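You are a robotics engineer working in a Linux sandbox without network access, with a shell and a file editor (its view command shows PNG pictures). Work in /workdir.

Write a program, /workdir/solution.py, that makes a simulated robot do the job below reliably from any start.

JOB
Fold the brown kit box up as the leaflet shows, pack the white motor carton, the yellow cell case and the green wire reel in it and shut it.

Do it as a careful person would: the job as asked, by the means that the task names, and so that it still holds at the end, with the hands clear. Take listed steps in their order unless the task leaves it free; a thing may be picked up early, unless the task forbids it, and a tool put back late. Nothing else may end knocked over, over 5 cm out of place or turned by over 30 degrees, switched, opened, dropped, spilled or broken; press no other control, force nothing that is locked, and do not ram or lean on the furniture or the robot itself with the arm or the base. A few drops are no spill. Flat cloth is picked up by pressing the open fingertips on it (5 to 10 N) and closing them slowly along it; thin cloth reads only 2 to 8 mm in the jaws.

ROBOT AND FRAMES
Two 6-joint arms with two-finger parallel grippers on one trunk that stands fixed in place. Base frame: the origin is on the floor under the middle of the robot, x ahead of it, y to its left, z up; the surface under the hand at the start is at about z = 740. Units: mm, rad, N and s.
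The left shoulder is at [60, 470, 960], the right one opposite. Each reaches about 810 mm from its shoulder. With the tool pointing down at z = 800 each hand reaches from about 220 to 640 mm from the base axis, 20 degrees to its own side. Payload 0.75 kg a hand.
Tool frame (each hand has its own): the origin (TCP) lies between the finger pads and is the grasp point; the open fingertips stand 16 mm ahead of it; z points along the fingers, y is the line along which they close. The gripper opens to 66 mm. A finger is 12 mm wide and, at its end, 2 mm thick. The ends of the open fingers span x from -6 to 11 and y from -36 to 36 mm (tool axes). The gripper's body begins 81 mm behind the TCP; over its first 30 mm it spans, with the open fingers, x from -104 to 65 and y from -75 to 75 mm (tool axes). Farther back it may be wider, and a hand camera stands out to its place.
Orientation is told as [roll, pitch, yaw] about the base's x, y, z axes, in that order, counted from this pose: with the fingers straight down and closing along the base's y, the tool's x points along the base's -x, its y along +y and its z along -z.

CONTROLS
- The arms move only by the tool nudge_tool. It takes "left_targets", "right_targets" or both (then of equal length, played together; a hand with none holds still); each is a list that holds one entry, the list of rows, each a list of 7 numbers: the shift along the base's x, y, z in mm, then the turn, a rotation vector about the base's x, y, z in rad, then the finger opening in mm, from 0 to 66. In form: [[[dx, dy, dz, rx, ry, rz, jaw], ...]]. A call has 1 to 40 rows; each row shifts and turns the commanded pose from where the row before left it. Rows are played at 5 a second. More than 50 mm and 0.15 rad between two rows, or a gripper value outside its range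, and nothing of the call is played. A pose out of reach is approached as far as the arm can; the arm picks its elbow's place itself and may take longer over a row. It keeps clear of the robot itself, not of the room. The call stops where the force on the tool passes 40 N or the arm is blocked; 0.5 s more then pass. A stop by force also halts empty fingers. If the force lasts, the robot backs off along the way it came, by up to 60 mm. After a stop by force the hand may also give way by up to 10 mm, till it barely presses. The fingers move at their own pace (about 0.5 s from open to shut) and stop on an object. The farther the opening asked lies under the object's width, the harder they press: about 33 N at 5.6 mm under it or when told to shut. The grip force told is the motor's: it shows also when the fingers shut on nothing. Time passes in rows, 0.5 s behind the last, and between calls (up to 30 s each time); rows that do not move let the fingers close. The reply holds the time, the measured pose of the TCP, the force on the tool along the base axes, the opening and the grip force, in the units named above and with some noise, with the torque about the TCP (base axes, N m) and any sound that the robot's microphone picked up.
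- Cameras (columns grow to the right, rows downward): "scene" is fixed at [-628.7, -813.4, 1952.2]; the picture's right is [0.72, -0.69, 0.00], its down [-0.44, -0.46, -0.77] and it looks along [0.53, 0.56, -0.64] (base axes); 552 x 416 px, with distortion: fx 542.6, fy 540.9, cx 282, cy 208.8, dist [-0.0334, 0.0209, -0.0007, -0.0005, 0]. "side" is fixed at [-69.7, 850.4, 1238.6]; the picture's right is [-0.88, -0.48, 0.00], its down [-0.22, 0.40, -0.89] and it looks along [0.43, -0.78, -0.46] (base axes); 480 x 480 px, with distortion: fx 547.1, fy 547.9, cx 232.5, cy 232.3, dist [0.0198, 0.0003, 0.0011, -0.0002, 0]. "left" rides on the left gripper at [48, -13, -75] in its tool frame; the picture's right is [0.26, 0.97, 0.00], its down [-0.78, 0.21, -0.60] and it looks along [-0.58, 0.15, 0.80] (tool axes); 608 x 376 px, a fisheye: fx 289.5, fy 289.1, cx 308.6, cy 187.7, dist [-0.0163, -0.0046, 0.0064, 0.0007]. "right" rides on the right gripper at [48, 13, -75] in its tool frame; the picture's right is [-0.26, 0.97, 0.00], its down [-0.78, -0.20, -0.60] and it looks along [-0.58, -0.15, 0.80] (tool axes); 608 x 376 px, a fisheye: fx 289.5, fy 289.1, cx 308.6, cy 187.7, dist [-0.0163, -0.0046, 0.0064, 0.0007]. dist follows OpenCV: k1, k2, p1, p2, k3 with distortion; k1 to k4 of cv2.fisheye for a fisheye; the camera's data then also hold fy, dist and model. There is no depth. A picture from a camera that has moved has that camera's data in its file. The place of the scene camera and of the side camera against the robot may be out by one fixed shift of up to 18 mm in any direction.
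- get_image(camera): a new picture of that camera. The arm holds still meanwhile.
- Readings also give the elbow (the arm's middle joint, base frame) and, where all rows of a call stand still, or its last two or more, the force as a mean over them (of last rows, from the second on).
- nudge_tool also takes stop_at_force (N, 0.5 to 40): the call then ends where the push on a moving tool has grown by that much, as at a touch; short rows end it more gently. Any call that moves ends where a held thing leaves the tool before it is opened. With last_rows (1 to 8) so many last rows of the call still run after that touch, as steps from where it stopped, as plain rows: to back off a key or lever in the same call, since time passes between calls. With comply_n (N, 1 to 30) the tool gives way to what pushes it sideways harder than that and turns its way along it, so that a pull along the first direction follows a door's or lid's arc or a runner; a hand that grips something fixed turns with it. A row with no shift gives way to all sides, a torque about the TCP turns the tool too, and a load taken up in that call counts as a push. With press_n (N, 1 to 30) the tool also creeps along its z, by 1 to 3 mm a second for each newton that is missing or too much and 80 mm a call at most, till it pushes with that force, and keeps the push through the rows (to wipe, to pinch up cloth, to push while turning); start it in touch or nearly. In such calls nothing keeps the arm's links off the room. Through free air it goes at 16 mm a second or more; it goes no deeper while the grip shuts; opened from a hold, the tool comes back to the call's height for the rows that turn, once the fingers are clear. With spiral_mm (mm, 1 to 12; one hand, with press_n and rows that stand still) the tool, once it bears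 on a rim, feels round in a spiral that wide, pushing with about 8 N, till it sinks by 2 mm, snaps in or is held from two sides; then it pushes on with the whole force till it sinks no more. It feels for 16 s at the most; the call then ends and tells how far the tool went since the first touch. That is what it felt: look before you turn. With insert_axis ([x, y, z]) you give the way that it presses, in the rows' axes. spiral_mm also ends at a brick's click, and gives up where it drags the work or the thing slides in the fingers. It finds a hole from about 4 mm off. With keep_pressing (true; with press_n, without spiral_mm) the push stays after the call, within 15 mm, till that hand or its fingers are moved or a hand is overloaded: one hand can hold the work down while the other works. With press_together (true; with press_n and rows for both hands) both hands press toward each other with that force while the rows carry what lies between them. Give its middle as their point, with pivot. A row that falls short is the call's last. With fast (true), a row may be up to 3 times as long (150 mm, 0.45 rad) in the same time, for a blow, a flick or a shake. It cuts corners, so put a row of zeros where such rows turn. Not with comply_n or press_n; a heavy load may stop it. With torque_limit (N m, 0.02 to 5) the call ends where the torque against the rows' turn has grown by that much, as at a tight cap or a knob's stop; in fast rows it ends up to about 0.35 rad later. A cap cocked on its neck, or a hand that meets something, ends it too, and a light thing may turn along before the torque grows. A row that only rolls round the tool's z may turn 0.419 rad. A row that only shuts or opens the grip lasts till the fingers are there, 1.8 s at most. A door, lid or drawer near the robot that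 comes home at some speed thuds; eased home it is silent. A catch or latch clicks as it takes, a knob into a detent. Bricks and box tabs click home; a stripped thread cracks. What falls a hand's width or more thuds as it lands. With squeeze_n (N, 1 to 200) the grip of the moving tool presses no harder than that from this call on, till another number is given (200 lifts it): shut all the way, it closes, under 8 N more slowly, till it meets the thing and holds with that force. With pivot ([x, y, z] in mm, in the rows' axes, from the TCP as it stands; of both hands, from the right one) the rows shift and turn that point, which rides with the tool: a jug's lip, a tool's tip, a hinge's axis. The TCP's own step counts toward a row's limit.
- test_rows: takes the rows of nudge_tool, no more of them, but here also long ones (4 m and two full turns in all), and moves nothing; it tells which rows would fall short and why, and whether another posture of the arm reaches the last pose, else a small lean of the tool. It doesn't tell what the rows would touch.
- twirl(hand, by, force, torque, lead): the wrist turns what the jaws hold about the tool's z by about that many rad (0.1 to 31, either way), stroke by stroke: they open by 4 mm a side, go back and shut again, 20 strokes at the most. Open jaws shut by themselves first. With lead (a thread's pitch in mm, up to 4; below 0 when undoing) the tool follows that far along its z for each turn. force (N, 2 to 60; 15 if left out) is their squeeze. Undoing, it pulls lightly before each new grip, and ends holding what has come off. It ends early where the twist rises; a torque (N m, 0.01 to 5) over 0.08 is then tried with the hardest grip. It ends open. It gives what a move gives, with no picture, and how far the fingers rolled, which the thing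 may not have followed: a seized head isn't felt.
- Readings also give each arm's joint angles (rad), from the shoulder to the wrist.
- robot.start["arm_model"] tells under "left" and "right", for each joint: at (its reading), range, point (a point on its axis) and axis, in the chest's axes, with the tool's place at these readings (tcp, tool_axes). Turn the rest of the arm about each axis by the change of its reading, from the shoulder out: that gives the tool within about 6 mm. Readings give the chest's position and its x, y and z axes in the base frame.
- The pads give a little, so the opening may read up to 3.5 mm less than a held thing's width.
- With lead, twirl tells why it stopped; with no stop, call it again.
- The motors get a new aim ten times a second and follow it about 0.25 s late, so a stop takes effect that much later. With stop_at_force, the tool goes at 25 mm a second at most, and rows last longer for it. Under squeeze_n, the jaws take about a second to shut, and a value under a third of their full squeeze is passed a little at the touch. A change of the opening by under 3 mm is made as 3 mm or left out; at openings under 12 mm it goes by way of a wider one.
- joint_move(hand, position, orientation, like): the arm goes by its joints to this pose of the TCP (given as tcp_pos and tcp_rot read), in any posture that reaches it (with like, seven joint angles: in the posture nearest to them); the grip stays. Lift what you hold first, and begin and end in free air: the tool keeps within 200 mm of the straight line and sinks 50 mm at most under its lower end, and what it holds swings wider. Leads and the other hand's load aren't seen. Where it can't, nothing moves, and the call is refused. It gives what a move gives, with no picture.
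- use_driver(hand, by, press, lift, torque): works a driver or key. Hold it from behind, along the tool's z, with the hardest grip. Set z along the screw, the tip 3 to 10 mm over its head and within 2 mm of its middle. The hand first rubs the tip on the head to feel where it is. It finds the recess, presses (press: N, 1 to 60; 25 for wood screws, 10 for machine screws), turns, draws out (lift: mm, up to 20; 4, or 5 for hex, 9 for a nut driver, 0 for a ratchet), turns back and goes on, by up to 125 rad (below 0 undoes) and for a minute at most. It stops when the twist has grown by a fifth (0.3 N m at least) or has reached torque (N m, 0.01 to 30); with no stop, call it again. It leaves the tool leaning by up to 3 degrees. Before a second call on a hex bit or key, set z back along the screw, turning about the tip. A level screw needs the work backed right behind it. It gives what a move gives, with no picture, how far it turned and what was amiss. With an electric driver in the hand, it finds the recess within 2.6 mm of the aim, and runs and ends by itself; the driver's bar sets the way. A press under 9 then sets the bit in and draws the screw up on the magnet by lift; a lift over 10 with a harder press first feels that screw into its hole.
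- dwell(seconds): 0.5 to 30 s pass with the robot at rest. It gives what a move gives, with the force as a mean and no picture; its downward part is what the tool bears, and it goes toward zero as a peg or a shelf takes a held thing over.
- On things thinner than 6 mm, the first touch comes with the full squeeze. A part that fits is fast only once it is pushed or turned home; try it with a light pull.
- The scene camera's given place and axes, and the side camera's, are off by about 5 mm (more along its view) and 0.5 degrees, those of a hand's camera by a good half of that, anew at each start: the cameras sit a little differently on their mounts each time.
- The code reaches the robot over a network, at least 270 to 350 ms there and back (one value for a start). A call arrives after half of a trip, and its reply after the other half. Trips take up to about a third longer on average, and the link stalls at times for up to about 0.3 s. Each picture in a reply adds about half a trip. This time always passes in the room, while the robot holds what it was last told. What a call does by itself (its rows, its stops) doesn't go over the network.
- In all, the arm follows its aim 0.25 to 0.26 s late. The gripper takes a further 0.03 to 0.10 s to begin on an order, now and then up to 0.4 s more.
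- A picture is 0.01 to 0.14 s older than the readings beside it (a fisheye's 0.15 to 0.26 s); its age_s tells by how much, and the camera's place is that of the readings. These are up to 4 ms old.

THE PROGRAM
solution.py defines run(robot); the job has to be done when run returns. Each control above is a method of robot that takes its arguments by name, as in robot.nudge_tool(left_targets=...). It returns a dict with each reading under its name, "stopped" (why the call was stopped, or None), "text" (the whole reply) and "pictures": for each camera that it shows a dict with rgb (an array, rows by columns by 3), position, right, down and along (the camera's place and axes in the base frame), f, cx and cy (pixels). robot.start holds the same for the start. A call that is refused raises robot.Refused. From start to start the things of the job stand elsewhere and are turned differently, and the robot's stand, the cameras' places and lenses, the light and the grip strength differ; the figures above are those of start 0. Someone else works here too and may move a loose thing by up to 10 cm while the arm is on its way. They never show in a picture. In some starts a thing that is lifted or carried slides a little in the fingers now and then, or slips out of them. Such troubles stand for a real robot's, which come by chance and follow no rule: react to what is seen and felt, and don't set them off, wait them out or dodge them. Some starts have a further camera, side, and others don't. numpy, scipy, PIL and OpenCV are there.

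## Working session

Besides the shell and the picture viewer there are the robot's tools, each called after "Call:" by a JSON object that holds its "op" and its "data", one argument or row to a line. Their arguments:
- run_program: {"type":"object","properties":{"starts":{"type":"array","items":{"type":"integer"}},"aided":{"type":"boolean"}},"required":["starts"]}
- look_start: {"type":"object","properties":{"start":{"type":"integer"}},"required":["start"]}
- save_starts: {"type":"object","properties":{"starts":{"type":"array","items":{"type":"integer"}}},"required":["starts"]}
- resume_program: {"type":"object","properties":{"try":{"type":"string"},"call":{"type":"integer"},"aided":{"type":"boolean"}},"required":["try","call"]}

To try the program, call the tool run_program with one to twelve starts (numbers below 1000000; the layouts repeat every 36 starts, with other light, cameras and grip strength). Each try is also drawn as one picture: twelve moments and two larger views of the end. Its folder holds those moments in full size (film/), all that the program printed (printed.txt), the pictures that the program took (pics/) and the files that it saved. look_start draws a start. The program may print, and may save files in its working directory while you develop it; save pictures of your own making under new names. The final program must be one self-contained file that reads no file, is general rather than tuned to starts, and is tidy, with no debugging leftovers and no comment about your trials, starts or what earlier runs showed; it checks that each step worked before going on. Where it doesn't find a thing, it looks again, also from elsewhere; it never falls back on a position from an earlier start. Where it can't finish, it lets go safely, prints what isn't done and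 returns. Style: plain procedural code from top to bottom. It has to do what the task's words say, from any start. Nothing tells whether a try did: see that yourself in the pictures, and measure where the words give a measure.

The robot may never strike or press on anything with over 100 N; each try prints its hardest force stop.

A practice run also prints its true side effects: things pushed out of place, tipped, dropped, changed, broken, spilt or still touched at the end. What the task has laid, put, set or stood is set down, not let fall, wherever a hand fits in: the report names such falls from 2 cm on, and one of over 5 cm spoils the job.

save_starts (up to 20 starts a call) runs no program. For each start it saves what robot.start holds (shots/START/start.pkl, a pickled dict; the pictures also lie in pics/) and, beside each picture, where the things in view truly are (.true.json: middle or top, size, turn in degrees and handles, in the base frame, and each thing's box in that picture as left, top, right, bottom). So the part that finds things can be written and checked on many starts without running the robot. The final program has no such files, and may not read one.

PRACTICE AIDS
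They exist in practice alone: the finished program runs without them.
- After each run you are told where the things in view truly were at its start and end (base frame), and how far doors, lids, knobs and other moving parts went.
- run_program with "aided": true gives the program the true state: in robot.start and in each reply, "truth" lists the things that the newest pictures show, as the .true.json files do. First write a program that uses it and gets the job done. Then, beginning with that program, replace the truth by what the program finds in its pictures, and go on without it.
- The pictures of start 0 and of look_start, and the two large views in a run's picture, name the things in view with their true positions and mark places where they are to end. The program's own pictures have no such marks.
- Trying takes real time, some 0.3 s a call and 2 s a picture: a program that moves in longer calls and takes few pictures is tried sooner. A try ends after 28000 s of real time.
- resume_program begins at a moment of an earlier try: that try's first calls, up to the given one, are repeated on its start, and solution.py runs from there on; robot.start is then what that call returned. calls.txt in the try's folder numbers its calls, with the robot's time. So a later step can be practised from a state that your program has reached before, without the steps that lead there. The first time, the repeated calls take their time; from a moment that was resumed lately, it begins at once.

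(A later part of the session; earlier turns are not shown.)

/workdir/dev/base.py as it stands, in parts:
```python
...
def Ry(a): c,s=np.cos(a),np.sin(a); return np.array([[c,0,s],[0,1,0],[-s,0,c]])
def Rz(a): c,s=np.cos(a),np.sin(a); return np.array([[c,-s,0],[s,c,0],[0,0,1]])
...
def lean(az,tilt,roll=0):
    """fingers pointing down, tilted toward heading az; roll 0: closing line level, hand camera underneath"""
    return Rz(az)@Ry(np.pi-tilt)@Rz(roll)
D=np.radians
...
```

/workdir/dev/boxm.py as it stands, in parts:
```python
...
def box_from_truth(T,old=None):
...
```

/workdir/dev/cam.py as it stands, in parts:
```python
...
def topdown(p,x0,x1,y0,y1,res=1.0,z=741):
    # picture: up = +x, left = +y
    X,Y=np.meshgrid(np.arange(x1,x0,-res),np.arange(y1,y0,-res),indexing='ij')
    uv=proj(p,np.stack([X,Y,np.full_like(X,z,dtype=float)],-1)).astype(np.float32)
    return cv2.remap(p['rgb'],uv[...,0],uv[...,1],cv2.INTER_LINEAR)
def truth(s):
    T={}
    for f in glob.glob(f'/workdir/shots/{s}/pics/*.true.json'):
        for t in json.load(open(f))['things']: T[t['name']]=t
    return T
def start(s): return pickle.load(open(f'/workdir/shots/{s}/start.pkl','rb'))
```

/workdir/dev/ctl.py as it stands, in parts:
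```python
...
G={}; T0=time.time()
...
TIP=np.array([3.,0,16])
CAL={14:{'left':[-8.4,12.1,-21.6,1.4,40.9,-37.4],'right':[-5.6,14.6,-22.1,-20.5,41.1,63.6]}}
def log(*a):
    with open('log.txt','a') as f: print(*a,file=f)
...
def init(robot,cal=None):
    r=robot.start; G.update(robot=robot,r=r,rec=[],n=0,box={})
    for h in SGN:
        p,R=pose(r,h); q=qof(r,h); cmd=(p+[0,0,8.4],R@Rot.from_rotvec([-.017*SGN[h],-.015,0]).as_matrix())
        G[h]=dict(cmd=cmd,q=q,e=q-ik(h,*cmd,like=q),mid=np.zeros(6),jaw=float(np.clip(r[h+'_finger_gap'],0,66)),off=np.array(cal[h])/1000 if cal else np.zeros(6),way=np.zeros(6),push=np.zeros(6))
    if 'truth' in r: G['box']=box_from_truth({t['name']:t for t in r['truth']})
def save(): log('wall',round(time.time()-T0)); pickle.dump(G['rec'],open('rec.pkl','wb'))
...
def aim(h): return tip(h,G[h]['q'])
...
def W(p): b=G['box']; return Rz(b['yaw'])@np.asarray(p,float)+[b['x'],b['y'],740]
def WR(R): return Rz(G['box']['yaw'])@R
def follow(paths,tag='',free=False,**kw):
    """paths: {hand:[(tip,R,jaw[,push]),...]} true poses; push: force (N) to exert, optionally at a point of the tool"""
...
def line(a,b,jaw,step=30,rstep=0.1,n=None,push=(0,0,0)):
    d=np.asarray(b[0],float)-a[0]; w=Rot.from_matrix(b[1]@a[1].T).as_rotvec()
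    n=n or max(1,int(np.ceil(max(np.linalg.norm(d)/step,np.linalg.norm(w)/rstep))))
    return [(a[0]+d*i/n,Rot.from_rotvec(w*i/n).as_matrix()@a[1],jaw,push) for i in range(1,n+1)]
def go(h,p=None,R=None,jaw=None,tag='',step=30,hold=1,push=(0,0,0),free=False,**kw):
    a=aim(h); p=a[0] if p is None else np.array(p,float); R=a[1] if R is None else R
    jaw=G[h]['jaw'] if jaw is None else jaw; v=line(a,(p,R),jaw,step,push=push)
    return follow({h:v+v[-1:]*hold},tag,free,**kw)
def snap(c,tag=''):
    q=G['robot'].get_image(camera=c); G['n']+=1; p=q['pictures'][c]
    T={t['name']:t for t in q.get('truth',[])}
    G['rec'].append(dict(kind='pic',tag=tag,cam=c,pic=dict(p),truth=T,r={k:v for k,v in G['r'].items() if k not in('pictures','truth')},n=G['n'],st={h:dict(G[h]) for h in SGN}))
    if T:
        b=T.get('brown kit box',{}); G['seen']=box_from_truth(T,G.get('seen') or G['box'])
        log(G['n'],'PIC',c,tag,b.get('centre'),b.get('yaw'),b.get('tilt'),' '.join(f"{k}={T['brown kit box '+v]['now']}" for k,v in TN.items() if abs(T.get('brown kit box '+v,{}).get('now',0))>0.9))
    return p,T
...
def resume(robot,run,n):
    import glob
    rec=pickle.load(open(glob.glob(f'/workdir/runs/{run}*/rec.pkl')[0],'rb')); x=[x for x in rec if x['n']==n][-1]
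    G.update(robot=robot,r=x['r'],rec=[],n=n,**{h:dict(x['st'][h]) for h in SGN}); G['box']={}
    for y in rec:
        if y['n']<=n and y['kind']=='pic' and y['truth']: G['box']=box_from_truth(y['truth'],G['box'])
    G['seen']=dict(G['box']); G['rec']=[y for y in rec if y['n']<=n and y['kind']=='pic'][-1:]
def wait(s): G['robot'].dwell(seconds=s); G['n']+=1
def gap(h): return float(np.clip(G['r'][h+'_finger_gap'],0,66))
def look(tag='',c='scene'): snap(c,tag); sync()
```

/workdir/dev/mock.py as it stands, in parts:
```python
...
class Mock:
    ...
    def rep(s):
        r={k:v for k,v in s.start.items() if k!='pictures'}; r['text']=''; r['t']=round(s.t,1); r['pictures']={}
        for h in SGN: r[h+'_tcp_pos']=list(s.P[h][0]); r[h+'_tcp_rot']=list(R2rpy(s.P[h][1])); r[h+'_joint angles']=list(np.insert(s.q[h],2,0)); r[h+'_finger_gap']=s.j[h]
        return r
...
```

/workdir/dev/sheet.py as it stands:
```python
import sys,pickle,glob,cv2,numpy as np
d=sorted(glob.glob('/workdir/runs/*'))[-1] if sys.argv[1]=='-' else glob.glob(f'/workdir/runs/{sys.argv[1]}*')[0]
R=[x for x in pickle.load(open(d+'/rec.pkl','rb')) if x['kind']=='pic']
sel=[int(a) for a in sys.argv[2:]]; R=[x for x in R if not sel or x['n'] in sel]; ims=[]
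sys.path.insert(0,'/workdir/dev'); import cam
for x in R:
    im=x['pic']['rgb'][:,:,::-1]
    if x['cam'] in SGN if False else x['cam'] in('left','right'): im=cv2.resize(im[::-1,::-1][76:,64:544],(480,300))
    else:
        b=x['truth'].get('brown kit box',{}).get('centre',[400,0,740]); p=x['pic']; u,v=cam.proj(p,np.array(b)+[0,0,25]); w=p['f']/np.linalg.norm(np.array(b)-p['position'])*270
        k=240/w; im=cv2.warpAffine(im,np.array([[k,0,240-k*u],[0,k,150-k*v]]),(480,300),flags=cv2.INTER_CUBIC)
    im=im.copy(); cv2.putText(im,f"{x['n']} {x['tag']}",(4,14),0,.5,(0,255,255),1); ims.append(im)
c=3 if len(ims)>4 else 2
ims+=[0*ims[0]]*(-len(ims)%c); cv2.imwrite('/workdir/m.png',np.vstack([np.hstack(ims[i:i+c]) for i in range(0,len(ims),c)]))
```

Call:
{"op": "resume_program", "data": {
  "try": "018_start14",
  "call": 7,
  "aided": true
}}

```text
start 14: the program ran to its end; ended at 109 s after 37 calls; force stops 0; side effects: none; picture: runs/019_start14/film.png
truly, at the start (base frame, mm): brown kit box middle [398.0, -18.0, 741.0], turned 173.0 degrees; white motor carton middle [512.0, 276.0, 755.0], turned -154.0 degrees; brown kit box inside top [398.0, -20.0, 743.0], turned 173.0 degrees; yellow cell case middle [334.0, -409.0, 751.0], turned -22.0 degrees; green wire reel middle [361.0, 366.0, 754.0], turned 20.0 degrees; brown kit box back wall middle [385.0, -133.0, 741.0], turned to -0.0 degrees (shut 90.0, open 0.0); brown kit box right back ear middle [274.0, -120.0, 741.0], turned to 0.0 degrees (shut 90.0, open 0.0); brown kit box right front ear middle [301.0, 111.0, 741.0], turned to -0.0 degrees (shut 90.0, open 0.0); brown kit box inner wall middle [418.0, 153.0, 741.0], turned to 0.0 degrees (shut 90.0, open 0.0); brown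 kit box wall top middle [415.0, 125.0, 741.0], turned to -0.0 degrees (shut 90.0, open 0.0); brown kit box front wall middle [411.0, 98.0, 741.0], turned to -0.0 degrees (shut 90.0, open 0.0); brown kit box lid middle [372.0, -244.0, 741.0], turned to 0.0 degrees (shut 90.0, open 0.0); brown kit box right lid wing middle [271.0, -235.0, 741.0], turned to 0.0 degrees (shut 90.0, open 0.0); brown kit box right side middle [288.0, -5.0, 741.0], turned to 0.0 degrees (shut 90.0, open 0.0); brown kit box left back ear middle [495.0, -146.0, 741.0], turned to 0.0 degrees (shut 90.0, open 0.0); brown kit box left lid wing middle [472.0, -259.0, 741.0], turned to 0.0 degrees (shut 90.0, open 0.0)
truly, at the end (base frame, mm): brown kit box middle [441.0, 52.0, 742.0], turned -178.0 degrees; white motor carton middle [533.0, 286.0, 755.0], turned -138.0 degrees; brown kit box inside top [441.0, 50.0, 743.0], turned -178.0 degrees; yellow cell case middle [334.0, -409.0, 751.0], turned -22.0 degrees; green wire reel middle [361.0, 366.0, 754.0], turned 20.0 degrees; brown kit box right lid wing middle [348.0, -183.0, 742.0], turned to 0.3 degrees (shut 90.0, open 0.0); brown kit box right side middle [330.0, 47.0, 747.0], turned to 13.6 degrees (shut 90.0, open 0.0); brown kit box lid middle [449.0, -176.0, 741.0], turned to 0.1 degrees (shut 90.0, open 0.0); brown kit box lid flap middle [453.0, -282.0, 742.0], turned to 0.1 degrees (shut 90.0, open 0.0); brown kit box right front ear middle [326.0, 165.0, 747.0], turned to -0.0 degrees (shut 90.0, open 0.0); brown kit box right back ear middle [335.0, -68.0, 747.0], turned to -0.0 degrees (shut 90.0, open 0.0); brown kit box front wall middle [436.0, 168.0, 742.0], turned to 0.2 degrees (shut 90.0, open 0.0); brown kit box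 back wall middle [445.0, -65.0, 742.0], turned to -0.1 degrees (shut 90.0, open 0.0); brown kit box left lid wing middle [551.0, -175.0, 742.0], turned to 0.5 degrees (shut 90.0, open 0.0); brown kit box wall top middle [435.0, 196.0, 742.0], turned to 0.2 degrees (shut 90.0, open 0.0); brown kit box inner wall middle [434.0, 223.0, 742.0], turned to 0.0 degrees (shut 90.0, open 0.0)
truly, parts that move: brown kit box back wall turns from 90 (shut) to 0 (open) degrees: -0 at the start, -0.3 to 0.1 on the way, -0.1 at the end; brown kit box right back ear turns from 90 (shut) to 0 (open) degrees: 0 at the start, 0 to 0 on the way, -0 at the end; brown kit box right front ear turns from 90 (shut) to 0 (open) degrees: -0 at the start, -0 to -0 on the way, -0 at the end; brown kit box inner wall turns from 90 (shut) to 0 (open) degrees: 0 at the start, 0 to 0 on the way, 0 at the end; brown kit box wall top turns from 90 (shut) to 0 (open) degrees: -0 at the start, -0 to 0.2 on the way, 0.2 at the end; brown kit box front wall turns from 90 (shut) to 0 (open) degrees: -0 at the start, -0 to 0.3 on the way, 0.2 at the end; brown kit box lid turns from 90 (shut) to 0 (open) degrees: 0 at the start, 0 to 0.3 on the way, 0.1 at the end; brown kit box right lid wing turns from 90 (shut) to 0 (open) degrees: 0 at the start, 0 to 0.3 on the way, 0.3 at the end
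```

```bash
cd /workdir; cat $(ls -d runs/* | tail -1)/log.txt | cut -c1-200; python dev/sheet.py -
```

```text
8  l [108.2 -28.4 70.8] d[-0.3 1.6 -0.8] r[-0.3 -0.1 -0.4] F[1 -4 2] g66.1  
9  l [109.1 -29.4 27.3] d[0.6 0.6 0.7] r[0.2 0.2 0.0] F[-2 2 3] g66.1  
10  l [109.1 -29.5 11.2] d[0.7 0.5 -0.4] r[0.2 0.1 -0.2] F[-1 1 3] g66.1  
11 down l [111.3 -33.3 0.2] d[2.8 -3.3 -1.4] r[-0.8 -0.4 0.2] F[3 -7 12] g65.7  
12 press l [111.1 -33.2 -0.2] d[2.7 -3.2 -1.8] r[-0.8 -0.3 0.3] F[5 -8 20] g65.4  
13 squeeze l [107.2 -32.9 0.0] d[1.7 -2.9 -1.7] r[-1.0 -0.3 0.2] F[8 -11 21] g56.6  
14 roll l [102.3 -32.2 14.0] d[2.2 -2.2 -2.1] r[-1.0 -0.5 -0.8] F[10 -10 20] g52.8  
15 PIC scene  [390.0, 48.0, 741.0] 180.0 0 side+=35.5
16 open l [107.9 -28.2 5.3] d[-0.6 1.8 2.3] r[0.3 0.1 0.4] F[-4 7 -4] g65.7  
17 PIC scene rel [392.0, 47.0, 741.0] 180.0 0 side+=13.1
18 squeeze l [112.3 -26.2 9.8] d[-0.7 3.8 6.3] r[0.7 0.5 0.4] F[-3 6 -1] g20.5  
19 PIC scene  [400.0, 46.0, 741.0] -180.0 0 side+=17.4
20 rise l [115.1 -28.2 32.4] d[-1.7 1.8 4.0] r[0.2 0.3 0.3] F[2 -1 -4] g9.9  
21 PIC scene  [399.0, 50.0, 748.0] -179.0 3 side+=28.3
22 rise l [86.7 -30.1 43.4] d[0.2 -0.1 0.7] r[0.0 -0.2 -0.1] F[5 -6 2] g8.7  
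23 PIC scene  [426.0, 52.0, 753.0] -179.0 6 side+=28.4
24 grip l [85.2 -30.0 40.9] d[-1.3 0.0 -0.9] r[-0.1 0.1 0.0] F[2 -2 3] g8.7  
25 PIC scene  [428.0, 52.0, 752.0] -179.0 5 side+=28.6
26 over l [72.2 -31.4 38.3] d[-0.5 -1.4 -1.0] r[-0.1 -0.2 0.3] F[8 -7 2] g0.0  
27 PIC scene  [441.0, 52.0, 742.0] -178.0 0 side+=13.6
28 back l [93.3 -30.0 41.6] d[-0.2 0.0 0.5] r[-0.2 -0.1 0.6] F[-5 8 -4] g0.0  
29 PIC scene  [441.0, 52.0, 742.0] -178.0 0 side+=13.6
30 open l [93.6 -29.5 41.5] d[0.1 0.5 0.4] r[0.1 0.1 0.3] F[-3 6 -4] g50.5  
31 PIC scene rel [441.0, 52.0, 742.0] -178.0 0 side+=13.6
32 regrip l [86.0 -31.1 24.9] d[-0.5 -1.1 -1.6] r[-0.1 -0.2 0.4] F[6 -7 2] g0.0  
33 over l [68.3 -31.1 19.1] d[-0.5 -1.1 -0.0] r[-0.3 0.1 0.2] F[10 -8 3] g0.0  
34 PIC scene  [441.0, 52.0, 742.0] -178.0 0 side+=13.6
35 back l [91.3 -30.3 26.5] d[0.4 -0.3 0.3] r[-0.1 -0.2 0.7] F[-5 8 -4] g0.0  
36 PIC scene  [441.0, 52.0, 742.0] -178.0 0 side+=13.6
37 open l [91.3 -30.6 27.2] d[0.5 -0.6 1.0] r[0.0 0.1 0.7] F[-2 3 -4] g50.5  
38 PIC scene rel [441.0, 52.0, 742.0] -178.0 0 side+=13.6
39 regrip l [86.8 -31.3 25.4] d[0.3 -1.3 -1.1] r[-0.3 -0.1 0.1] F[5 -7 1] g0.0  
40 open l [88.5 -31.1 26.6] d[-0.2 -1.1 0.2] r[-0.3 -0.2 0.5] F[-6 7 -4] g49.8  
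41 up l [89.0 -30.1 100.0] d[0.4 -0.1 3.6] r[0.2 0.1 0.4] F[-0 0 -5] g49.8  
42 PIC scene  [441.0, 52.0, 742.0] -178.0 0 side+=13.6
44 PIC scene  [441.0, 52.0, 742.0] -178.0 0 side+=13.6
wall 34
```

```bash
cd /workdir; cat > solution.py <<'E'
import sys; sys.path.insert(0,'/workdir/dev')
from ctl import *
def run(robot):
    resume(robot,'018',7) if robot.start['t']>0 else init(robot,CAL[14])
    try: main()
    finally: save()
def fold(h,name,hinge,out,L,base,tops):
    B=Rz(out); H=np.array([*hinge,1.5])
    def at(g,phi,jaw,d,z=1.5,push=15):
        R=B@Ry(-phi)@base; ax=B@Ry(-phi)@[1,0,0]; sg=np.sign(R[:,1]@ax)
        return (W(H+B@[-d,0,z]+ax*g/2),WR(R),jaw,(0,0,-push),TIP+[0,-sg*g/2*(phi>0),0])
    d=11; a=at(66,D(-2.5),66,d)
    go(h,a[0]+[0,0,70],a[1],66,free=True); go(h,a[0]+[0,0,25],free=True)
    go(h,a[0]+[0,0,10],a[1],66,free=True); go(h,a[0],push=(0,0,-4),step=4,tag='down'); follow({h:[a,a]},'press')
    follow({h:[at(g,D(-2.5),0,d) for g in np.linspace(66,d+L,6)]},'squeeze',squeeze_n=10); g=gap(h)+2
    follow({h:[at(g-p/10,D(p),0,d) for p in(1,5,10,15,20,25,28,28)]},'roll'); snap('scene'); g=gap(h)+2
    follow({h:[at(g+(66-g)*i/3,D(28),g+(66-g)*i/3,d) for i in range(1,4)]+[at(66,D(p),66,d,push=10) for p in(22,16,10,5,0,0)]},'open'); look('rel')
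    for k,top in enumerate(tops):
        th=max(G['box'].get(name,0),.2); u=min(L*np.sin(th),30); z=L*np.sin(th)-u+1.5
        def held(t,m,jaw=0,push=0):
            g=u/np.tan(m)+3*np.sin(m); T=B@Ry(m-t); return (W(H+T@[L*np.cos(m)+1.5*np.sin(m)-g/2,0,L*np.sin(m)-u+1.5]),WR(T@base),jaw,(0,0,-push))
        a=held(th,th,66,8*(z<2))
        if k: go(h,a[0]+[0,0,50],a[1],66,free=True); go(h,a[0]+[0,0,8],free=True)
        follow({h:[a]*2+[held(th,th,0,8*(z<2))]*5},'squeeze',squeeze_n=12); snap('scene')
        for a,b in((th,(th+np.pi/2)/2),((th+np.pi/2)/2,D(90))):
            follow({h:[held(t,t) for t in np.r_[np.linspace(a,b,8)[1:],b]]},'rise',squeeze_n=200); snap('scene')
        m=min(np.arctan2(u,max(gap(h),0)),np.pi/2); log('m',np.degrees(m))
        follow({h:[held(m+D(t),m,push=2) for t in np.r_[0,np.arange(5,top+1,5),top]]},'over'); snap('scene')
        follow({h:[held(m+D(t),m) for t in np.r_[np.arange(top,-6,-5),-5]]},'back'); snap('scene')
        a=held(m-D(5),m,66); follow({h:[a]*4+line(a,(a[0]+[0,0,40],a[1]),66,10)},'open'); look('rel')
    wait(20); look()
def main():
    fold('left','side+',(86.5,-30),0,49,lean(D(90),D(8)),(25,35,45))
E
python dev/mock.py 14 018 7
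```

```text
ok 52 calls 42.20000000000002
```

Call:
{"op": "resume_program", "data": {
  "try": "018_start14",
  "call": 7,
  "aided": true
}}

```text
start 14: the program ran to its end; ended at 139 s after 52 calls; force stops 0; side effects: none; picture: runs/020_start14/film.png
truly, at the start (base frame, mm): brown kit box middle [398.0, -18.0, 741.0], turned 173.0 degrees; white motor carton middle [512.0, 276.0, 755.0], turned -154.0 degrees; brown kit box inside top [398.0, -20.0, 743.0], turned 173.0 degrees; yellow cell case middle [334.0, -409.0, 751.0], turned -22.0 degrees; green wire reel middle [361.0, 366.0, 754.0], turned 20.0 degrees; brown kit box back wall middle [385.0, -133.0, 741.0], turned to -0.0 degrees (shut 90.0, open 0.0); brown kit box right back ear middle [274.0, -120.0, 741.0], turned to 0.0 degrees (shut 90.0, open 0.0); brown kit box right front ear middle [301.0, 111.0, 741.0], turned to -0.0 degrees (shut 90.0, open 0.0); brown kit box inner wall middle [418.0, 153.0, 741.0], turned to 0.0 degrees (shut 90.0, open 0.0); brown kit box wall top middle [415.0, 125.0, 741.0], turned to -0.0 degrees (shut 90.0, open 0.0); brown kit box front wall middle [411.0, 98.0, 741.0], turned to -0.0 degrees (shut 90.0, open 0.0); brown kit box lid middle [372.0, -244.0, 741.0], turned to 0.0 degrees (shut 90.0, open 0.0); brown kit box right lid wing middle [271.0, -235.0, 741.0], turned to 0.0 degrees (shut 90.0, open 0.0); brown kit box right side middle [288.0, -5.0, 741.0], turned to 0.0 degrees (shut 90.0, open 0.0); brown kit box left back ear middle [495.0, -146.0, 741.0], turned to 0.0 degrees (shut 90.0, open 0.0); brown kit box left lid wing middle [472.0, -259.0, 741.0], turned to 0.0 degrees (shut 90.0, open 0.0)
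truly, at the end (base frame, mm): brown kit box middle [376.0, 41.0, 742.0], turned 178.0 degrees; white motor carton middle [520.0, 279.0, 755.0], turned -149.0 degrees; brown kit box inside top [376.0, 40.0, 743.0], turned 178.0 degrees; yellow cell case middle [334.0, -409.0, 751.0], turned -22.0 degrees; green wire reel middle [361.0, 366.0, 754.0], turned 20.0 degrees; brown kit box right side middle [279.0, 45.0, 764.0], turned to 63.5 degrees (shut 90.0, open 0.0); brown kit box right front ear middle [282.0, 162.0, 764.0], turned to 0.0 degrees (shut 90.0, open 0.0); brown kit box lid middle [369.0, -186.0, 741.0], turned to 0.1 degrees (shut 90.0, open 0.0); brown kit box lid flap middle [365.0, -292.0, 742.0], turned to 0.1 degrees (shut 90.0, open 0.0); brown kit box left lid wing middle [470.0, -192.0, 742.0], turned to 1.4 degrees (shut 90.0, open 0.0); brown kit box front wall middle [380.0, 158.0, 742.0], turned to -0.2 degrees (shut 90.0, open 0.0); brown kit box right lid wing middle [267.0, -186.0, 742.0], turned to 0.3 degrees (shut 90.0, open 0.0); brown kit box right back ear middle [275.0, -71.0, 764.0], turned to 0.0 degrees (shut 90.0, open 0.0); brown kit box wall top middle [381.0, 186.0, 742.0], turned to 0.1 degrees (shut 90.0, open 0.0); brown kit box back wall middle [372.0, -75.0, 742.0], turned to -0.1 degrees (shut 90.0, open 0.0); brown kit box inner wall middle [382.0, 213.0, 742.0], turned to 0.0 degrees (shut 90.0, open 0.0)
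truly, parts that move: brown kit box back wall turns from 90 (shut) to 0 (open) degrees: -0 at the start, -1.5 to 0.6 on the way, -0.1 at the end; brown kit box right back ear turns from 90 (shut) to 0 (open) degrees: 0 at the start, 0 to 0 on the way, 0 at the end; brown kit box right front ear turns from 90 (shut) to 0 (open) degrees: -0 at the start, -0 to -0 on the way, 0 at the end; brown kit box inner wall turns from 90 (shut) to 0 (open) degrees: 0 at the start, 0 to 0 on the way, 0 at the end; brown kit box wall top turns from 90 (shut) to 0 (open) degrees: -0 at the start, -0 to 0.2 on the way, 0.1 at the end; brown kit box front wall turns from 90 (shut) to 0 (open) degrees: -0 at the start, -0.2 to 0.2 on the way, -0.2 at the end; brown kit box lid turns from 90 (shut) to 0 (open) degrees: 0 at the start, -0.6 to 0.3 on the way, 0.1 at the end; brown kit box right lid wing turns from 90 (shut) to 0 (open) degrees: 0 at the start, 0 to 0.3 on the way, 0.3 at the end
```

```bash
cd /workdir; cat $(ls -d runs/* | tail -1)/log.txt | cut -c1-200 | tail -n +8; python dev/sheet.py -
```

```text
15 PIC scene  [389.0, 48.0, 741.0] 180.0 0 side+=36.4
16 open l [110.1 -29.9 1.7] d[1.6 0.1 -1.3] r[-0.2 -0.0 0.3] F[-2 6 2] g65.4  
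17 PIC scene rel [390.0, 48.0, 741.0] 180.0 0 side+=13.6
18 squeeze l [112.6 -28.3 4.7] d[2.1 1.7 1.7] r[0.3 0.1 -0.1] F[-1 5 3] g35.7  
19 PIC scene  [392.0, 48.0, 741.0] -180.0 0 side+=17.9
20 rise l [110.9 -27.9 34.9] d[-2.6 2.1 3.7] r[0.5 0.4 -0.4] F[2 -1 -4] g12.5  
21 PIC scene  [396.0, 49.0, 748.0] -179.0 3 side+=39.1
22 rise l [85.4 -29.0 43.8] d[-1.1 1.0 1.5] r[0.2 0.2 -0.4] F[6 -7 2] g9.9  
23 PIC scene  [418.0, 50.0, 750.0] -179.0 4 side+=45.4 wing-=1.0
m 44.51793750443802
24 over l [100.8 -30.9 37.4] d[-1.9 -0.9 -0.5] r[0.3 0.5 -0.5] F[6 -7 2] g9.5  
25 PIC scene  [388.0, 51.0, 742.0] -178.0 0 side+=75.4 wing-=1.1
26 back l [116.2 -26.3 34.0] d[-2.5 3.7 9.1] r[1.1 0.6 0.5] F[-3 5 2] g5.7  
27 PIC scene  [383.0, 49.0, 741.0] -178.0 0 side+=59.8 wing-=1.1
28 open l [118.1 -27.1 67.6] d[-0.5 2.9 2.7] r[0.5 0.1 -0.0] F[0 -1 -5] g66.1  
29 PIC scene rel [384.0, 49.0, 741.0] -178.0 0 side+=38.5 wing-=1.1
30  l [109.2 -29.6 53.2] d[-1.3 0.4 0.2] r[-0.0 -0.1 -0.1] F[5 -7 1] g66.1  
31  l [108.2 -30.8 10.6] d[-2.3 -0.8 -0.4] r[0.2 0.3 0.6] F[-1 2 2] g66.1  
32 squeeze l [105.9 -33.2 1.2] d[-4.6 -3.2 -1.8] r[-0.1 0.2 0.1] F[-3 -1 9] g3.4  
33 PIC scene  [371.0, 46.0, 741.0] -180.0 0 side+=83.9 wing-=1.0
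34 rise l [113.7 -28.1 34.7] d[0.1 1.9 3.5] r[0.2 0.0 -0.0] F[2 -1 -4] g2.3  
35 PIC scene  [361.0, 40.0, 762.0] 179.0 9 side+=79.5 wing-=1.0 back=-1.1
36 rise l [87.0 -29.1 43.2] d[0.5 0.9 0.9] r[-0.2 -0.1 -0.7] F[6 -7 2] g2.3  
37 PIC scene  [387.0, 39.0, 766.0] 179.0 11 side+=77.4 wing-=1.0
m 76.70673684526741
38 over l [71.9 -28.6 41.9] d[-0.2 1.4 2.3] r[0.5 0.3 -0.6] F[8 -7 4] g2.3  
39 PIC scene  [401.0, 38.0, 764.0] 179.0 12 side+=107.0 wing-=1.2
40 back l [100.1 -28.7 43.1] d[0.1 1.3 3.2] r[0.3 -0.0 0.2] F[-6 7 -4] g2.3  
41 PIC scene  [374.0, 41.0, 766.0] 180.0 11 side+=73.7 wing-=1.2 back=-1.2
42 open l [100.6 -28.5 83.6] d[0.6 1.5 3.6] r[0.2 -0.0 -0.4] F[1 -0 -4] g65.7  
43 PIC scene rel [380.0, 42.0, 742.0] 178.0 0 side+=56.9 wing-=1.3
44  l [109.7 -29.0 55.4] d[-0.8 1.0 2.4] r[0.2 0.2 0.1] F[2 -4 2] g65.7  
45  l [110.4 -30.7 10.3] d[-0.1 -0.7 -0.7] r[-0.1 -0.0 0.1] F[-1 1 3] g65.7  
46 squeeze l [110.0 -31.3 1.1] d[-0.5 -1.3 -1.9] r[-0.2 -0.1 0.0] F[-2 0 17] g2.3  
47 PIC scene  [366.0, 42.0, 741.0] 180.0 0 side+=89.0 wing-=1.3
48 rise l [114.2 -28.3 33.9] d[0.7 1.7 2.7] r[0.3 0.1 -0.1] F[2 -1 -6] g2.3  
49 PIC scene  [361.0, 38.0, 761.0] 179.0 9 side+=80.9 wing-=1.3 back=-1.2
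50 rise l [87.8 -29.2 43.2] d[1.3 0.8 1.0] r[0.0 -0.2 -0.5] F[5 -7 1] g2.3  
51 PIC scene  [386.0, 38.0, 767.0] 179.0 11 side+=78.8 wing-=1.3
m 76.70673684526741
52 over l [66.0 -28.8 39.1] d[0.2 1.2 2.5] r[0.5 0.3 -0.5] F[11 -7 5] g2.7  
53 PIC scene  [407.0, 35.0, 763.0] 179.0 12 side+=116.9 wing-=1.3
54 back l [101.7 -29.5 42.3] d[1.6 0.5 2.4] r[0.1 -0.2 0.0] F[-6 8 -3] g2.3  
55 PIC scene  [373.0, 39.0, 766.0] 179.0 11 side+=74.5 wing-=1.3 back=-1.5
56 open l [102.2 -29.2 82.1] d[2.2 0.8 2.1] r[0.1 0.1 -0.3] F[1 -1 -6] g65.7  
57 PIC scene rel [376.0, 41.0, 742.0] 178.0 0 side+=63.5 wing-=1.4
59 PIC scene  [376.0, 41.0, 742.0] 178.0 0 side+=63.5 wing-=1.4
wall 49
```

```bash
cd /workdir
python - <<'E'
import sys; sys.path.insert(0,'dev')
from boxm import *; import cam
print([k for k in cam.truth(0) if 'kit box' not in k])
ims=[]
xs=sorted(range(36),key=lambda s:cam.truth(s)['brown kit box']['centre'][0])
print([(s,int(cam.truth(s)['brown kit box']['centre'][0])) for s in xs])
for s in xs[:8]+xs[-4:]:
    st=cam.start(s); p=st['pictures']['scene']; im=cam.topdown(p,50,800,-600,600,2.5)[:,:,::-1].copy()
    for x in range(100,800,100): cv2.line(im,(0,int((800-x)/2.5)),(12,int((800-x)/2.5)),(0,0,255),1); cv2.putText(im,str(x),(14,int((800-x)/2.5)+4),0,.35,(0,0,255))
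    cv2.putText(im,str(s),(440,16),0,.6,(0,255,255),2); ims.append(im)
cv2.imwrite('m.png',np.vstack([np.hstack(ims[i:i+3]) for i in range(0,12,3)]))
E
```

```text
['white motor carton', 'yellow cell case', 'green wire reel']
[(0, 279), (32, 326), (19, 347), (9, 359), (34, 378), (21, 381), (24, 381), (6, 385), (30, 390), (14, 398), (17, 399), (25, 409), (26, 414), (18, 417), (29, 417), (23, 421), (13, 424), (8, 441), (33, 442), (2, 444), (1, 446), (15, 447), (35, 448), (4, 450), (11, 456), (22, 459), (10, 461), (27, 463), (5, 467), (20, 470), (7, 472), (16, 477), (31, 478), (3, 480), (12, 484), (28, 487)]
```

View /workdir/m.png

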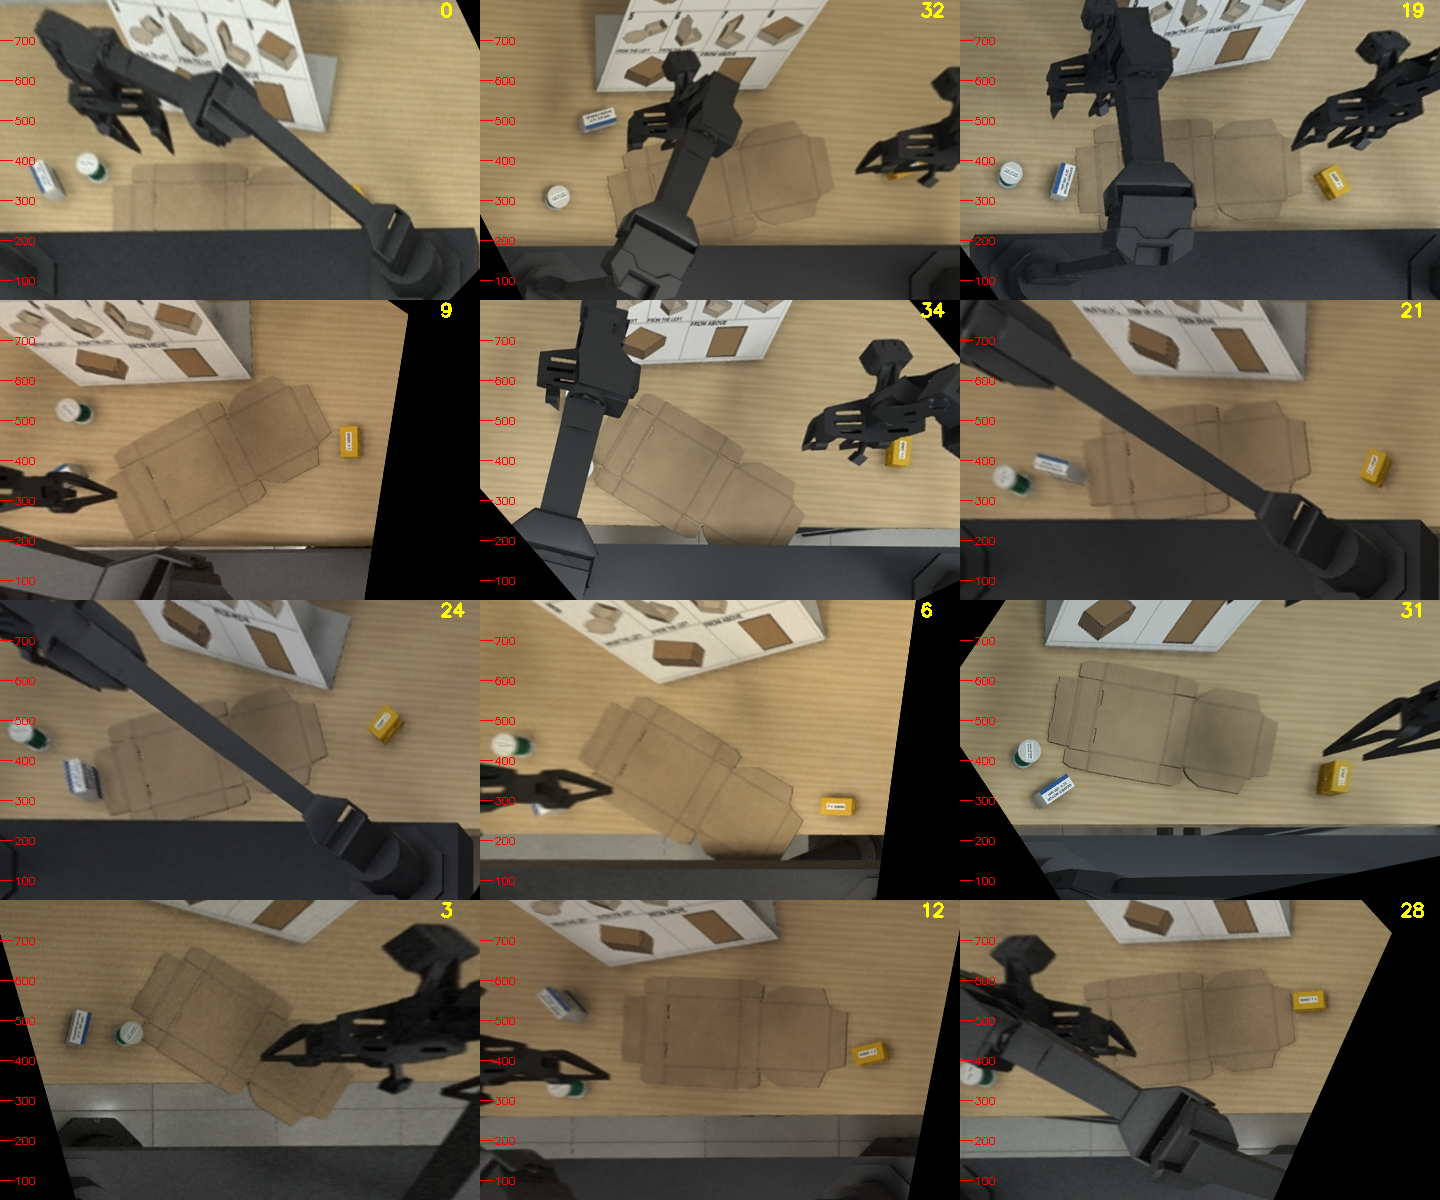

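```bash
cd /workdir; cat > solution.py <<'E'
import sys; sys.path.insert(0,'/workdir/dev')
from ctl import *
def run(robot):
    resume(robot,'020',57) if robot.start['t']>0 else init(robot,CAL[14])
    try: main()
    finally: save()
def flatten(h,name,hinge,out,L,base,top,hold=0):
    B=Rz(out); H=np.array([*hinge,1.5]); u=20; r=L-u; th=G['box'][name]
    def on(t,phi,g,jaw=None,push=0,r=r):
        T=B@Ry(-D(phi)); return (W(H+B@Ry(-D(t))@[r,0,-1.5]-T@[g/2,0,0]),WR(T@base),g if jaw is None else jaw,(0,0,-push))
    t0=np.degrees(th); a=on(t0,0,44,r=L); a=(W(H+B@[L*np.cos(th)-8,0,L*np.sin(th)-u]),a[1],44)
    go(h,a[0]+[0,0,40],a[1],44,free=True); go(h,a[0],free=True,step=10)
    follow({h:line(a,on(90,0,3),0,n=6)+[on(90,0,3,0)]},'grip',squeeze_n=200); snap('scene')
    follow({h:[on(90+p,p,3,0,p/15) for p in np.r_[np.arange(5,46,5),45]]},'over'); snap('scene')
    if hold:
        wait(hold); follow({h:[on(90+p,p,3,0) for p in np.r_[np.arange(40,-11,-5)]]+[on(80,-10,3,44)]*3},'back')
    else:
        follow({h:[on(*k) for k in((136,40,8,None,5),(137,35,14,None,7),(138,30,20,None,8),(140,25,28,None,9),(142,20,34,None,10),(145,15,40,None,10))]},'turn'); snap('scene')
        follow({h:[on(t,np.interp(t,[145,165],[15,3]),40,None,12) for t in np.r_[np.linspace(145,top,5)[1:],top,top]]},'flat'); snap('scene'); snap('right')
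        follow({h:[on(t,0,40,None,0,r=r+(top-t)/8) for t in np.arange(top,75,-8)]},'back')
    go(h,aim(h)[0]+[0,0,50],tag='up'); look('rel')
def main():
    a=('left','side+',(86.5,-30),0,49,lean(D(90),D(8)))
    flatten(*a,0,.5); flatten(*a,0,30); flatten(*a,160); flatten(*a,175); wait(30); look()
E
python dev/mock.py 14 020 57
```

```text
ok 50 calls 37.400000000000006
```

Call:
{"op": "resume_program", "data": {
  "try": "020_start14",
  "call": 57,
  "aided": true
}}

```text
start 14: the program ran to its end; ended at 251 s after 50 calls; force stops 0; side effects: none; picture: runs/021_start14/film.png
truly, at the start (base frame, mm): brown kit box middle [398.0, -18.0, 741.0], turned 173.0 degrees; white motor carton middle [512.0, 276.0, 755.0], turned -154.0 degrees; brown kit box inside top [398.0, -20.0, 743.0], turned 173.0 degrees; yellow cell case middle [334.0, -409.0, 751.0], turned -22.0 degrees; green wire reel middle [361.0, 366.0, 754.0], turned 20.0 degrees; brown kit box back wall middle [385.0, -133.0, 741.0], turned to -0.0 degrees (shut 90.0, open 0.0); brown kit box right back ear middle [274.0, -120.0, 741.0], turned to 0.0 degrees (shut 90.0, open 0.0); brown kit box right front ear middle [301.0, 111.0, 741.0], turned to -0.0 degrees (shut 90.0, open 0.0); brown kit box inner wall middle [418.0, 153.0, 741.0], turned to 0.0 degrees (shut 90.0, open 0.0); brown kit box wall top middle [415.0, 125.0, 741.0], turned to -0.0 degrees (shut 90.0, open 0.0); brown kit box front wall middle [411.0, 98.0, 741.0], turned to -0.0 degrees (shut 90.0, open 0.0); brown kit box lid middle [372.0, -244.0, 741.0], turned to 0.0 degrees (shut 90.0, open 0.0); brown kit box right lid wing middle [271.0, -235.0, 741.0], turned to 0.0 degrees (shut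 90.0, open 0.0); brown kit box right side middle [288.0, -5.0, 741.0], turned to 0.0 degrees (shut 90.0, open 0.0); brown kit box left back ear middle [495.0, -146.0, 741.0], turned to 0.0 degrees (shut 90.0, open 0.0); brown kit box left lid wing middle [472.0, -259.0, 741.0], turned to 0.0 degrees (shut 90.0, open 0.0)
truly, at the end (base frame, mm): brown kit box middle [462.0, 15.0, 742.0], turned 164.0 degrees; white motor carton middle [520.0, 279.0, 755.0], turned -149.0 degrees; brown kit box inside top [462.0, 13.0, 743.0], turned 164.0 degrees; yellow cell case middle [334.0, -409.0, 751.0], turned -22.0 degrees; green wire reel middle [361.0, 366.0, 754.0], turned 20.0 degrees; brown kit box lid middle [401.0, -204.0, 741.0], turned to 0.0 degrees (shut 90.0, open 0.0); brown kit box right side middle [375.0, 39.0, 766.0], turned to 80.1 degrees (shut 90.0, open 0.0); brown kit box lid flap middle [373.0, -306.0, 742.0], turned to 0.1 degrees (shut 90.0, open 0.0); brown kit box right lid wing middle [303.0, -180.0, 742.0], turned to 0.3 degrees (shut 90.0, open 0.0); brown kit box right front ear middle [406.0, 153.0, 766.0], turned to -1.1 degrees (shut 90.0, open 0.0); brown kit box left lid wing middle [498.0, -234.0, 742.0], turned to 1.3 degrees (shut 90.0, open 0.0); brown kit box right back ear middle [343.0, -72.0, 766.0], turned to -1.2 degrees (shut 90.0, open 0.0); brown kit box back wall middle [431.0, -97.0, 741.0], turned to -0.0 degrees (shut 90.0, open 0.0); brown kit box left back ear middle [538.0, -126.0, 742.0], turned to 0.4 degrees (shut 90.0, open 0.0); brown kit box front wall middle [493.0, 127.0, 742.0], turned to 0.0 degrees (shut 90.0, open 0.0); brown kit box wall top middle [501.0, 154.0, 742.0], turned to 0.1 degrees (shut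 90.0, open 0.0)
truly, parts that move: brown kit box back wall turns from 90 (shut) to 0 (open) degrees: -0 at the start, -1.5 to 0.6 on the way, -0 at the end; brown kit box right back ear turns from 90 (shut) to 0 (open) degrees: 0 at the start, -1.2 to 0 on the way, -1.2 at the end; brown kit box right front ear turns from 90 (shut) to 0 (open) degrees: -0 at the start, -1.1 to -0 on the way, -1.1 at the end; brown kit box inner wall turns from 90 (shut) to 0 (open) degrees: 0 at the start, 0 to 0 on the way, 0 at the end; brown kit box wall top turns from 90 (shut) to 0 (open) degrees: -0 at the start, -0 to 0.2 on the way, 0.1 at the end; brown kit box front wall turns from 90 (shut) to 0 (open) degrees: -0 at the start, -0.2 to 0.2 on the way, 0 at the end; brown kit box lid turns from 90 (shut) to 0 (open) degrees: 0 at the start, -0.6 to 0.3 on the way, 0 at the end; brown kit box right lid wing turns from 90 (shut) to 0 (open) degrees: 0 at the start, 0 to 0.3 on the way, 0.3 at the end
```

```bash
cd /workdir; cat $(ls -d runs/* | tail -1)/log.txt | cut -c1-200; python dev/sheet.py -
```

```text
58  l [102.5 -30.7 63.6] d[2.1 -0.7 -1.8] r[-0.0 -0.2 -0.3] F[5 -8 1] g43.7  
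59  l [99.3 -29.2 25.8] d[-1.0 0.8 0.5] r[-0.0 0.0 -0.1] F[-1 1 3] g43.7  
60 grip l [86.5 -29.3 31.8] d[-0.0 0.7 1.3] r[0.0 0.1 -0.2] F[6 -7 1] g2.3  
61 PIC scene  [377.0, 41.0, 743.0] 178.0 1 side+=88.1 wing-=1.4
62 over l [64.5 -30.3 22.5] d[-1.5 -0.3 0.5] r[0.1 0.4 -0.3] F[10 -9 2] g2.3  
63 PIC scene  [379.0, 39.0, 743.0] 177.0 1 side+=132.3 wing-=1.4
65 back l [91.9 -28.7 33.0] d[0.3 1.3 2.9] r[0.3 0.4 0.3] F[-4 7 -4] g44.1  
66 up l [92.3 -27.7 84.8] d[0.8 2.3 4.7] r[0.0 0.2 -0.3] F[1 -0 -5] g44.1  
67 PIC scene rel [377.0, 42.0, 742.0] 179.0 0 side+=74.2 wing-=1.4
68  l [101.0 -29.1 66.5] d[0.6 0.9 1.1] r[-0.0 0.1 -0.1] F[5 -8 1] g44.1  
69  l [100.0 -30.7 25.9] d[-0.4 -0.7 0.5] r[0.1 -0.1 -0.0] F[-2 2 2] g44.1  
70 grip l [87.7 -28.3 30.2] d[1.2 1.7 -0.3] r[-0.1 -0.0 0.3] F[5 -7 1] g2.3  
71 PIC scene  [376.0, 39.0, 743.0] 178.0 1 side+=88.8 wing-=1.4
72 over l [66.0 -31.0 19.7] d[-0.0 -1.0 -2.3] r[0.1 0.2 -0.1] F[9 -8 4] g2.3  
73 PIC scene  [379.0, 38.0, 742.0] 177.0 0 side+=133.3 wing-=1.4
75 back l [90.8 -28.6 32.7] d[-0.8 1.4 2.6] r[0.2 0.2 0.0] F[-4 8 -4] g44.5  
76 up l [92.0 -28.4 82.8] d[0.4 1.6 2.8] r[0.4 0.2 0.1] F[-0 -1 -6] g44.5  
77 PIC scene rel [377.0, 41.0, 742.0] 179.0 0 side+=79.6 wing-=1.3
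78  l [99.6 -29.9 66.4] d[-0.8 0.1 1.0] r[-0.0 0.2 0.0] F[6 -7 1] g44.5  
79  l [100.4 -31.4 23.7] d[0.0 -1.4 -1.6] r[-0.1 0.0 0.3] F[-1 1 4] g44.5  
80 grip l [87.8 -28.2 31.0] d[1.3 1.8 0.5] r[0.0 -0.2 -0.1] F[6 -7 2] g2.3  
81 PIC scene  [375.0, 38.0, 744.0] 178.0 1 side+=88.8 wing-=1.3
82 over l [66.1 -30.1 22.0] d[0.1 -0.1 -0.0] r[0.5 0.3 -0.3] F[9 -8 4] g2.3  
83 PIC scene  [379.0, 37.0, 743.0] 177.0 1 side+=132.7 wing-=1.3
84 turn l [47.9 -31.7 7.7] d[3.6 -1.7 -6.5] r[-0.8 -0.9 -0.7] F[-6 8 -3] g39.5  
85 PIC scene  [398.0, 33.0, 741.0] 174.0 0 side+=95.4 wing-=1.3
86 flat l [44.9 -31.1 4.0] d[5.1 -1.1 -6.7] r[-0.9 -0.6 -0.7] F[-4 6 -0] g39.1  
87 PIC scene  [401.0, 32.0, 741.0] 174.0 0 side+=88.3 wing-=1.3
88 PIC right  [401.0, 32.0, 741.0] 174.0 0 side+=88.2 wing-=1.3
89 back l [75.0 -28.7 42.8] d[0.2 1.3 3.1] r[0.3 0.1 -0.1] F[-6 8 -4] g39.5  
90 up l [77.1 -26.9 92.6] d[2.3 3.1 3.0] r[0.4 -0.0 -0.0] F[1 -1 -6] g39.5  
91 PIC scene rel [405.0, 31.0, 741.0] 174.0 0 side+=79.6 wing-=1.3
92  l [101.6 -28.2 63.9] d[1.2 1.8 -1.4] r[0.2 -0.1 -0.0] F[-2 1 3] g43.7  
93  l [101.8 -29.2 27.4] d[1.4 0.8 2.1] r[0.2 -0.0 -0.0] F[-1 3 4] g43.7  
94 grip l [86.4 -29.8 31.2] d[-0.1 0.2 0.7] r[-0.1 -0.4 -0.2] F[6 -7 2] g0.0  
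95 PIC scene  [405.0, 31.0, 741.0] 174.0 0 side+=79.6 wing-=1.3
96 over l [63.1 -29.2 26.9] d[-2.9 0.8 4.9] r[0.5 0.4 -0.1] F[4 -2 7] g0.0  
97 PIC scene  [407.0, 30.0, 741.0] 173.0 0 side+=123.7 wing-=1.3
98 turn l [47.7 -31.6 8.6] d[3.4 -1.6 -5.6] r[-0.7 -0.8 -0.5] F[-6 7 -1] g39.5  
99 PIC scene  [430.0, 26.0, 741.0] 169.0 0 side+=129.2 fear+=-1.1 bear+=-1.2 wing-=1.3
100 flat l [42.4 -33.4 -0.4] d[4.7 -3.4 -4.8] r[-1.3 -1.3 0.4] F[8 -8 22] g36.5  
101 PIC scene  [458.0, 17.0, 741.0] 165.0 0 side+=92.6 fear+=-1.1 bear+=-1.2 wing-=1.3
102 PIC right  [458.0, 17.0, 742.0] 165.0 0 side+=92.3 fear+=-1.1 bear+=-1.2 wing-=1.3
103 back l [74.9 -29.1 44.5] d[-0.9 0.9 3.1] r[0.0 -0.2 0.1] F[-6 8 -4] g39.9  
104 up l [77.0 -28.6 95.2] d[1.2 1.4 3.7] r[0.0 -0.0 0.0] F[-1 2 -4] g39.9  
105 PIC scene rel [462.0, 15.0, 742.0] 164.0 0 side+=80.1 fear+=-1.1 bear+=-1.2 wing-=1.3
107 PIC scene  [462.0, 15.0, 742.0] 164.0 0 side+=80.1 fear+=-1.1 bear+=-1.2 wing-=1.3
wall 97
```

```bash
cd /workdir; python - <<'E'
import sys; sys.path.insert(0,'dev')
from boxm import *
rec=pickle.load(open('runs/021_start14/rec.pkl','rb'))
for x in rec:
    if x['n'] in(77,91,95) and x['kind']=='pic':
        b=box_from_truth(x['truth']); print(x['n'],round(b['x'],1),round(b['y'],1),np.degrees(b['yaw']).round(1),len(x['truth']))
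    if x['n'] in(79,80,93,94): print(x['n'],x['r']['left_tcp_pos'],x['r']['left_finger_gap'],x['r']['left_gripper_force'])
E
python dev/sheet.py - 81 83 85 88 95 97 99 102
```

```text
77 377.1 40.5 178.7 16
79 [274.9, 72.6, 781.2] 44.5 0.0
80 [287.5, 68.9, 788.4] 2.3 19.8
91 404.7 31.3 173.5 16
93 [273.5, 70.6, 784.9] 43.7 0.0
94 [289.0, 70.4, 788.6] 0.0 15.8
95 404.7 31.3 173.5 16
```

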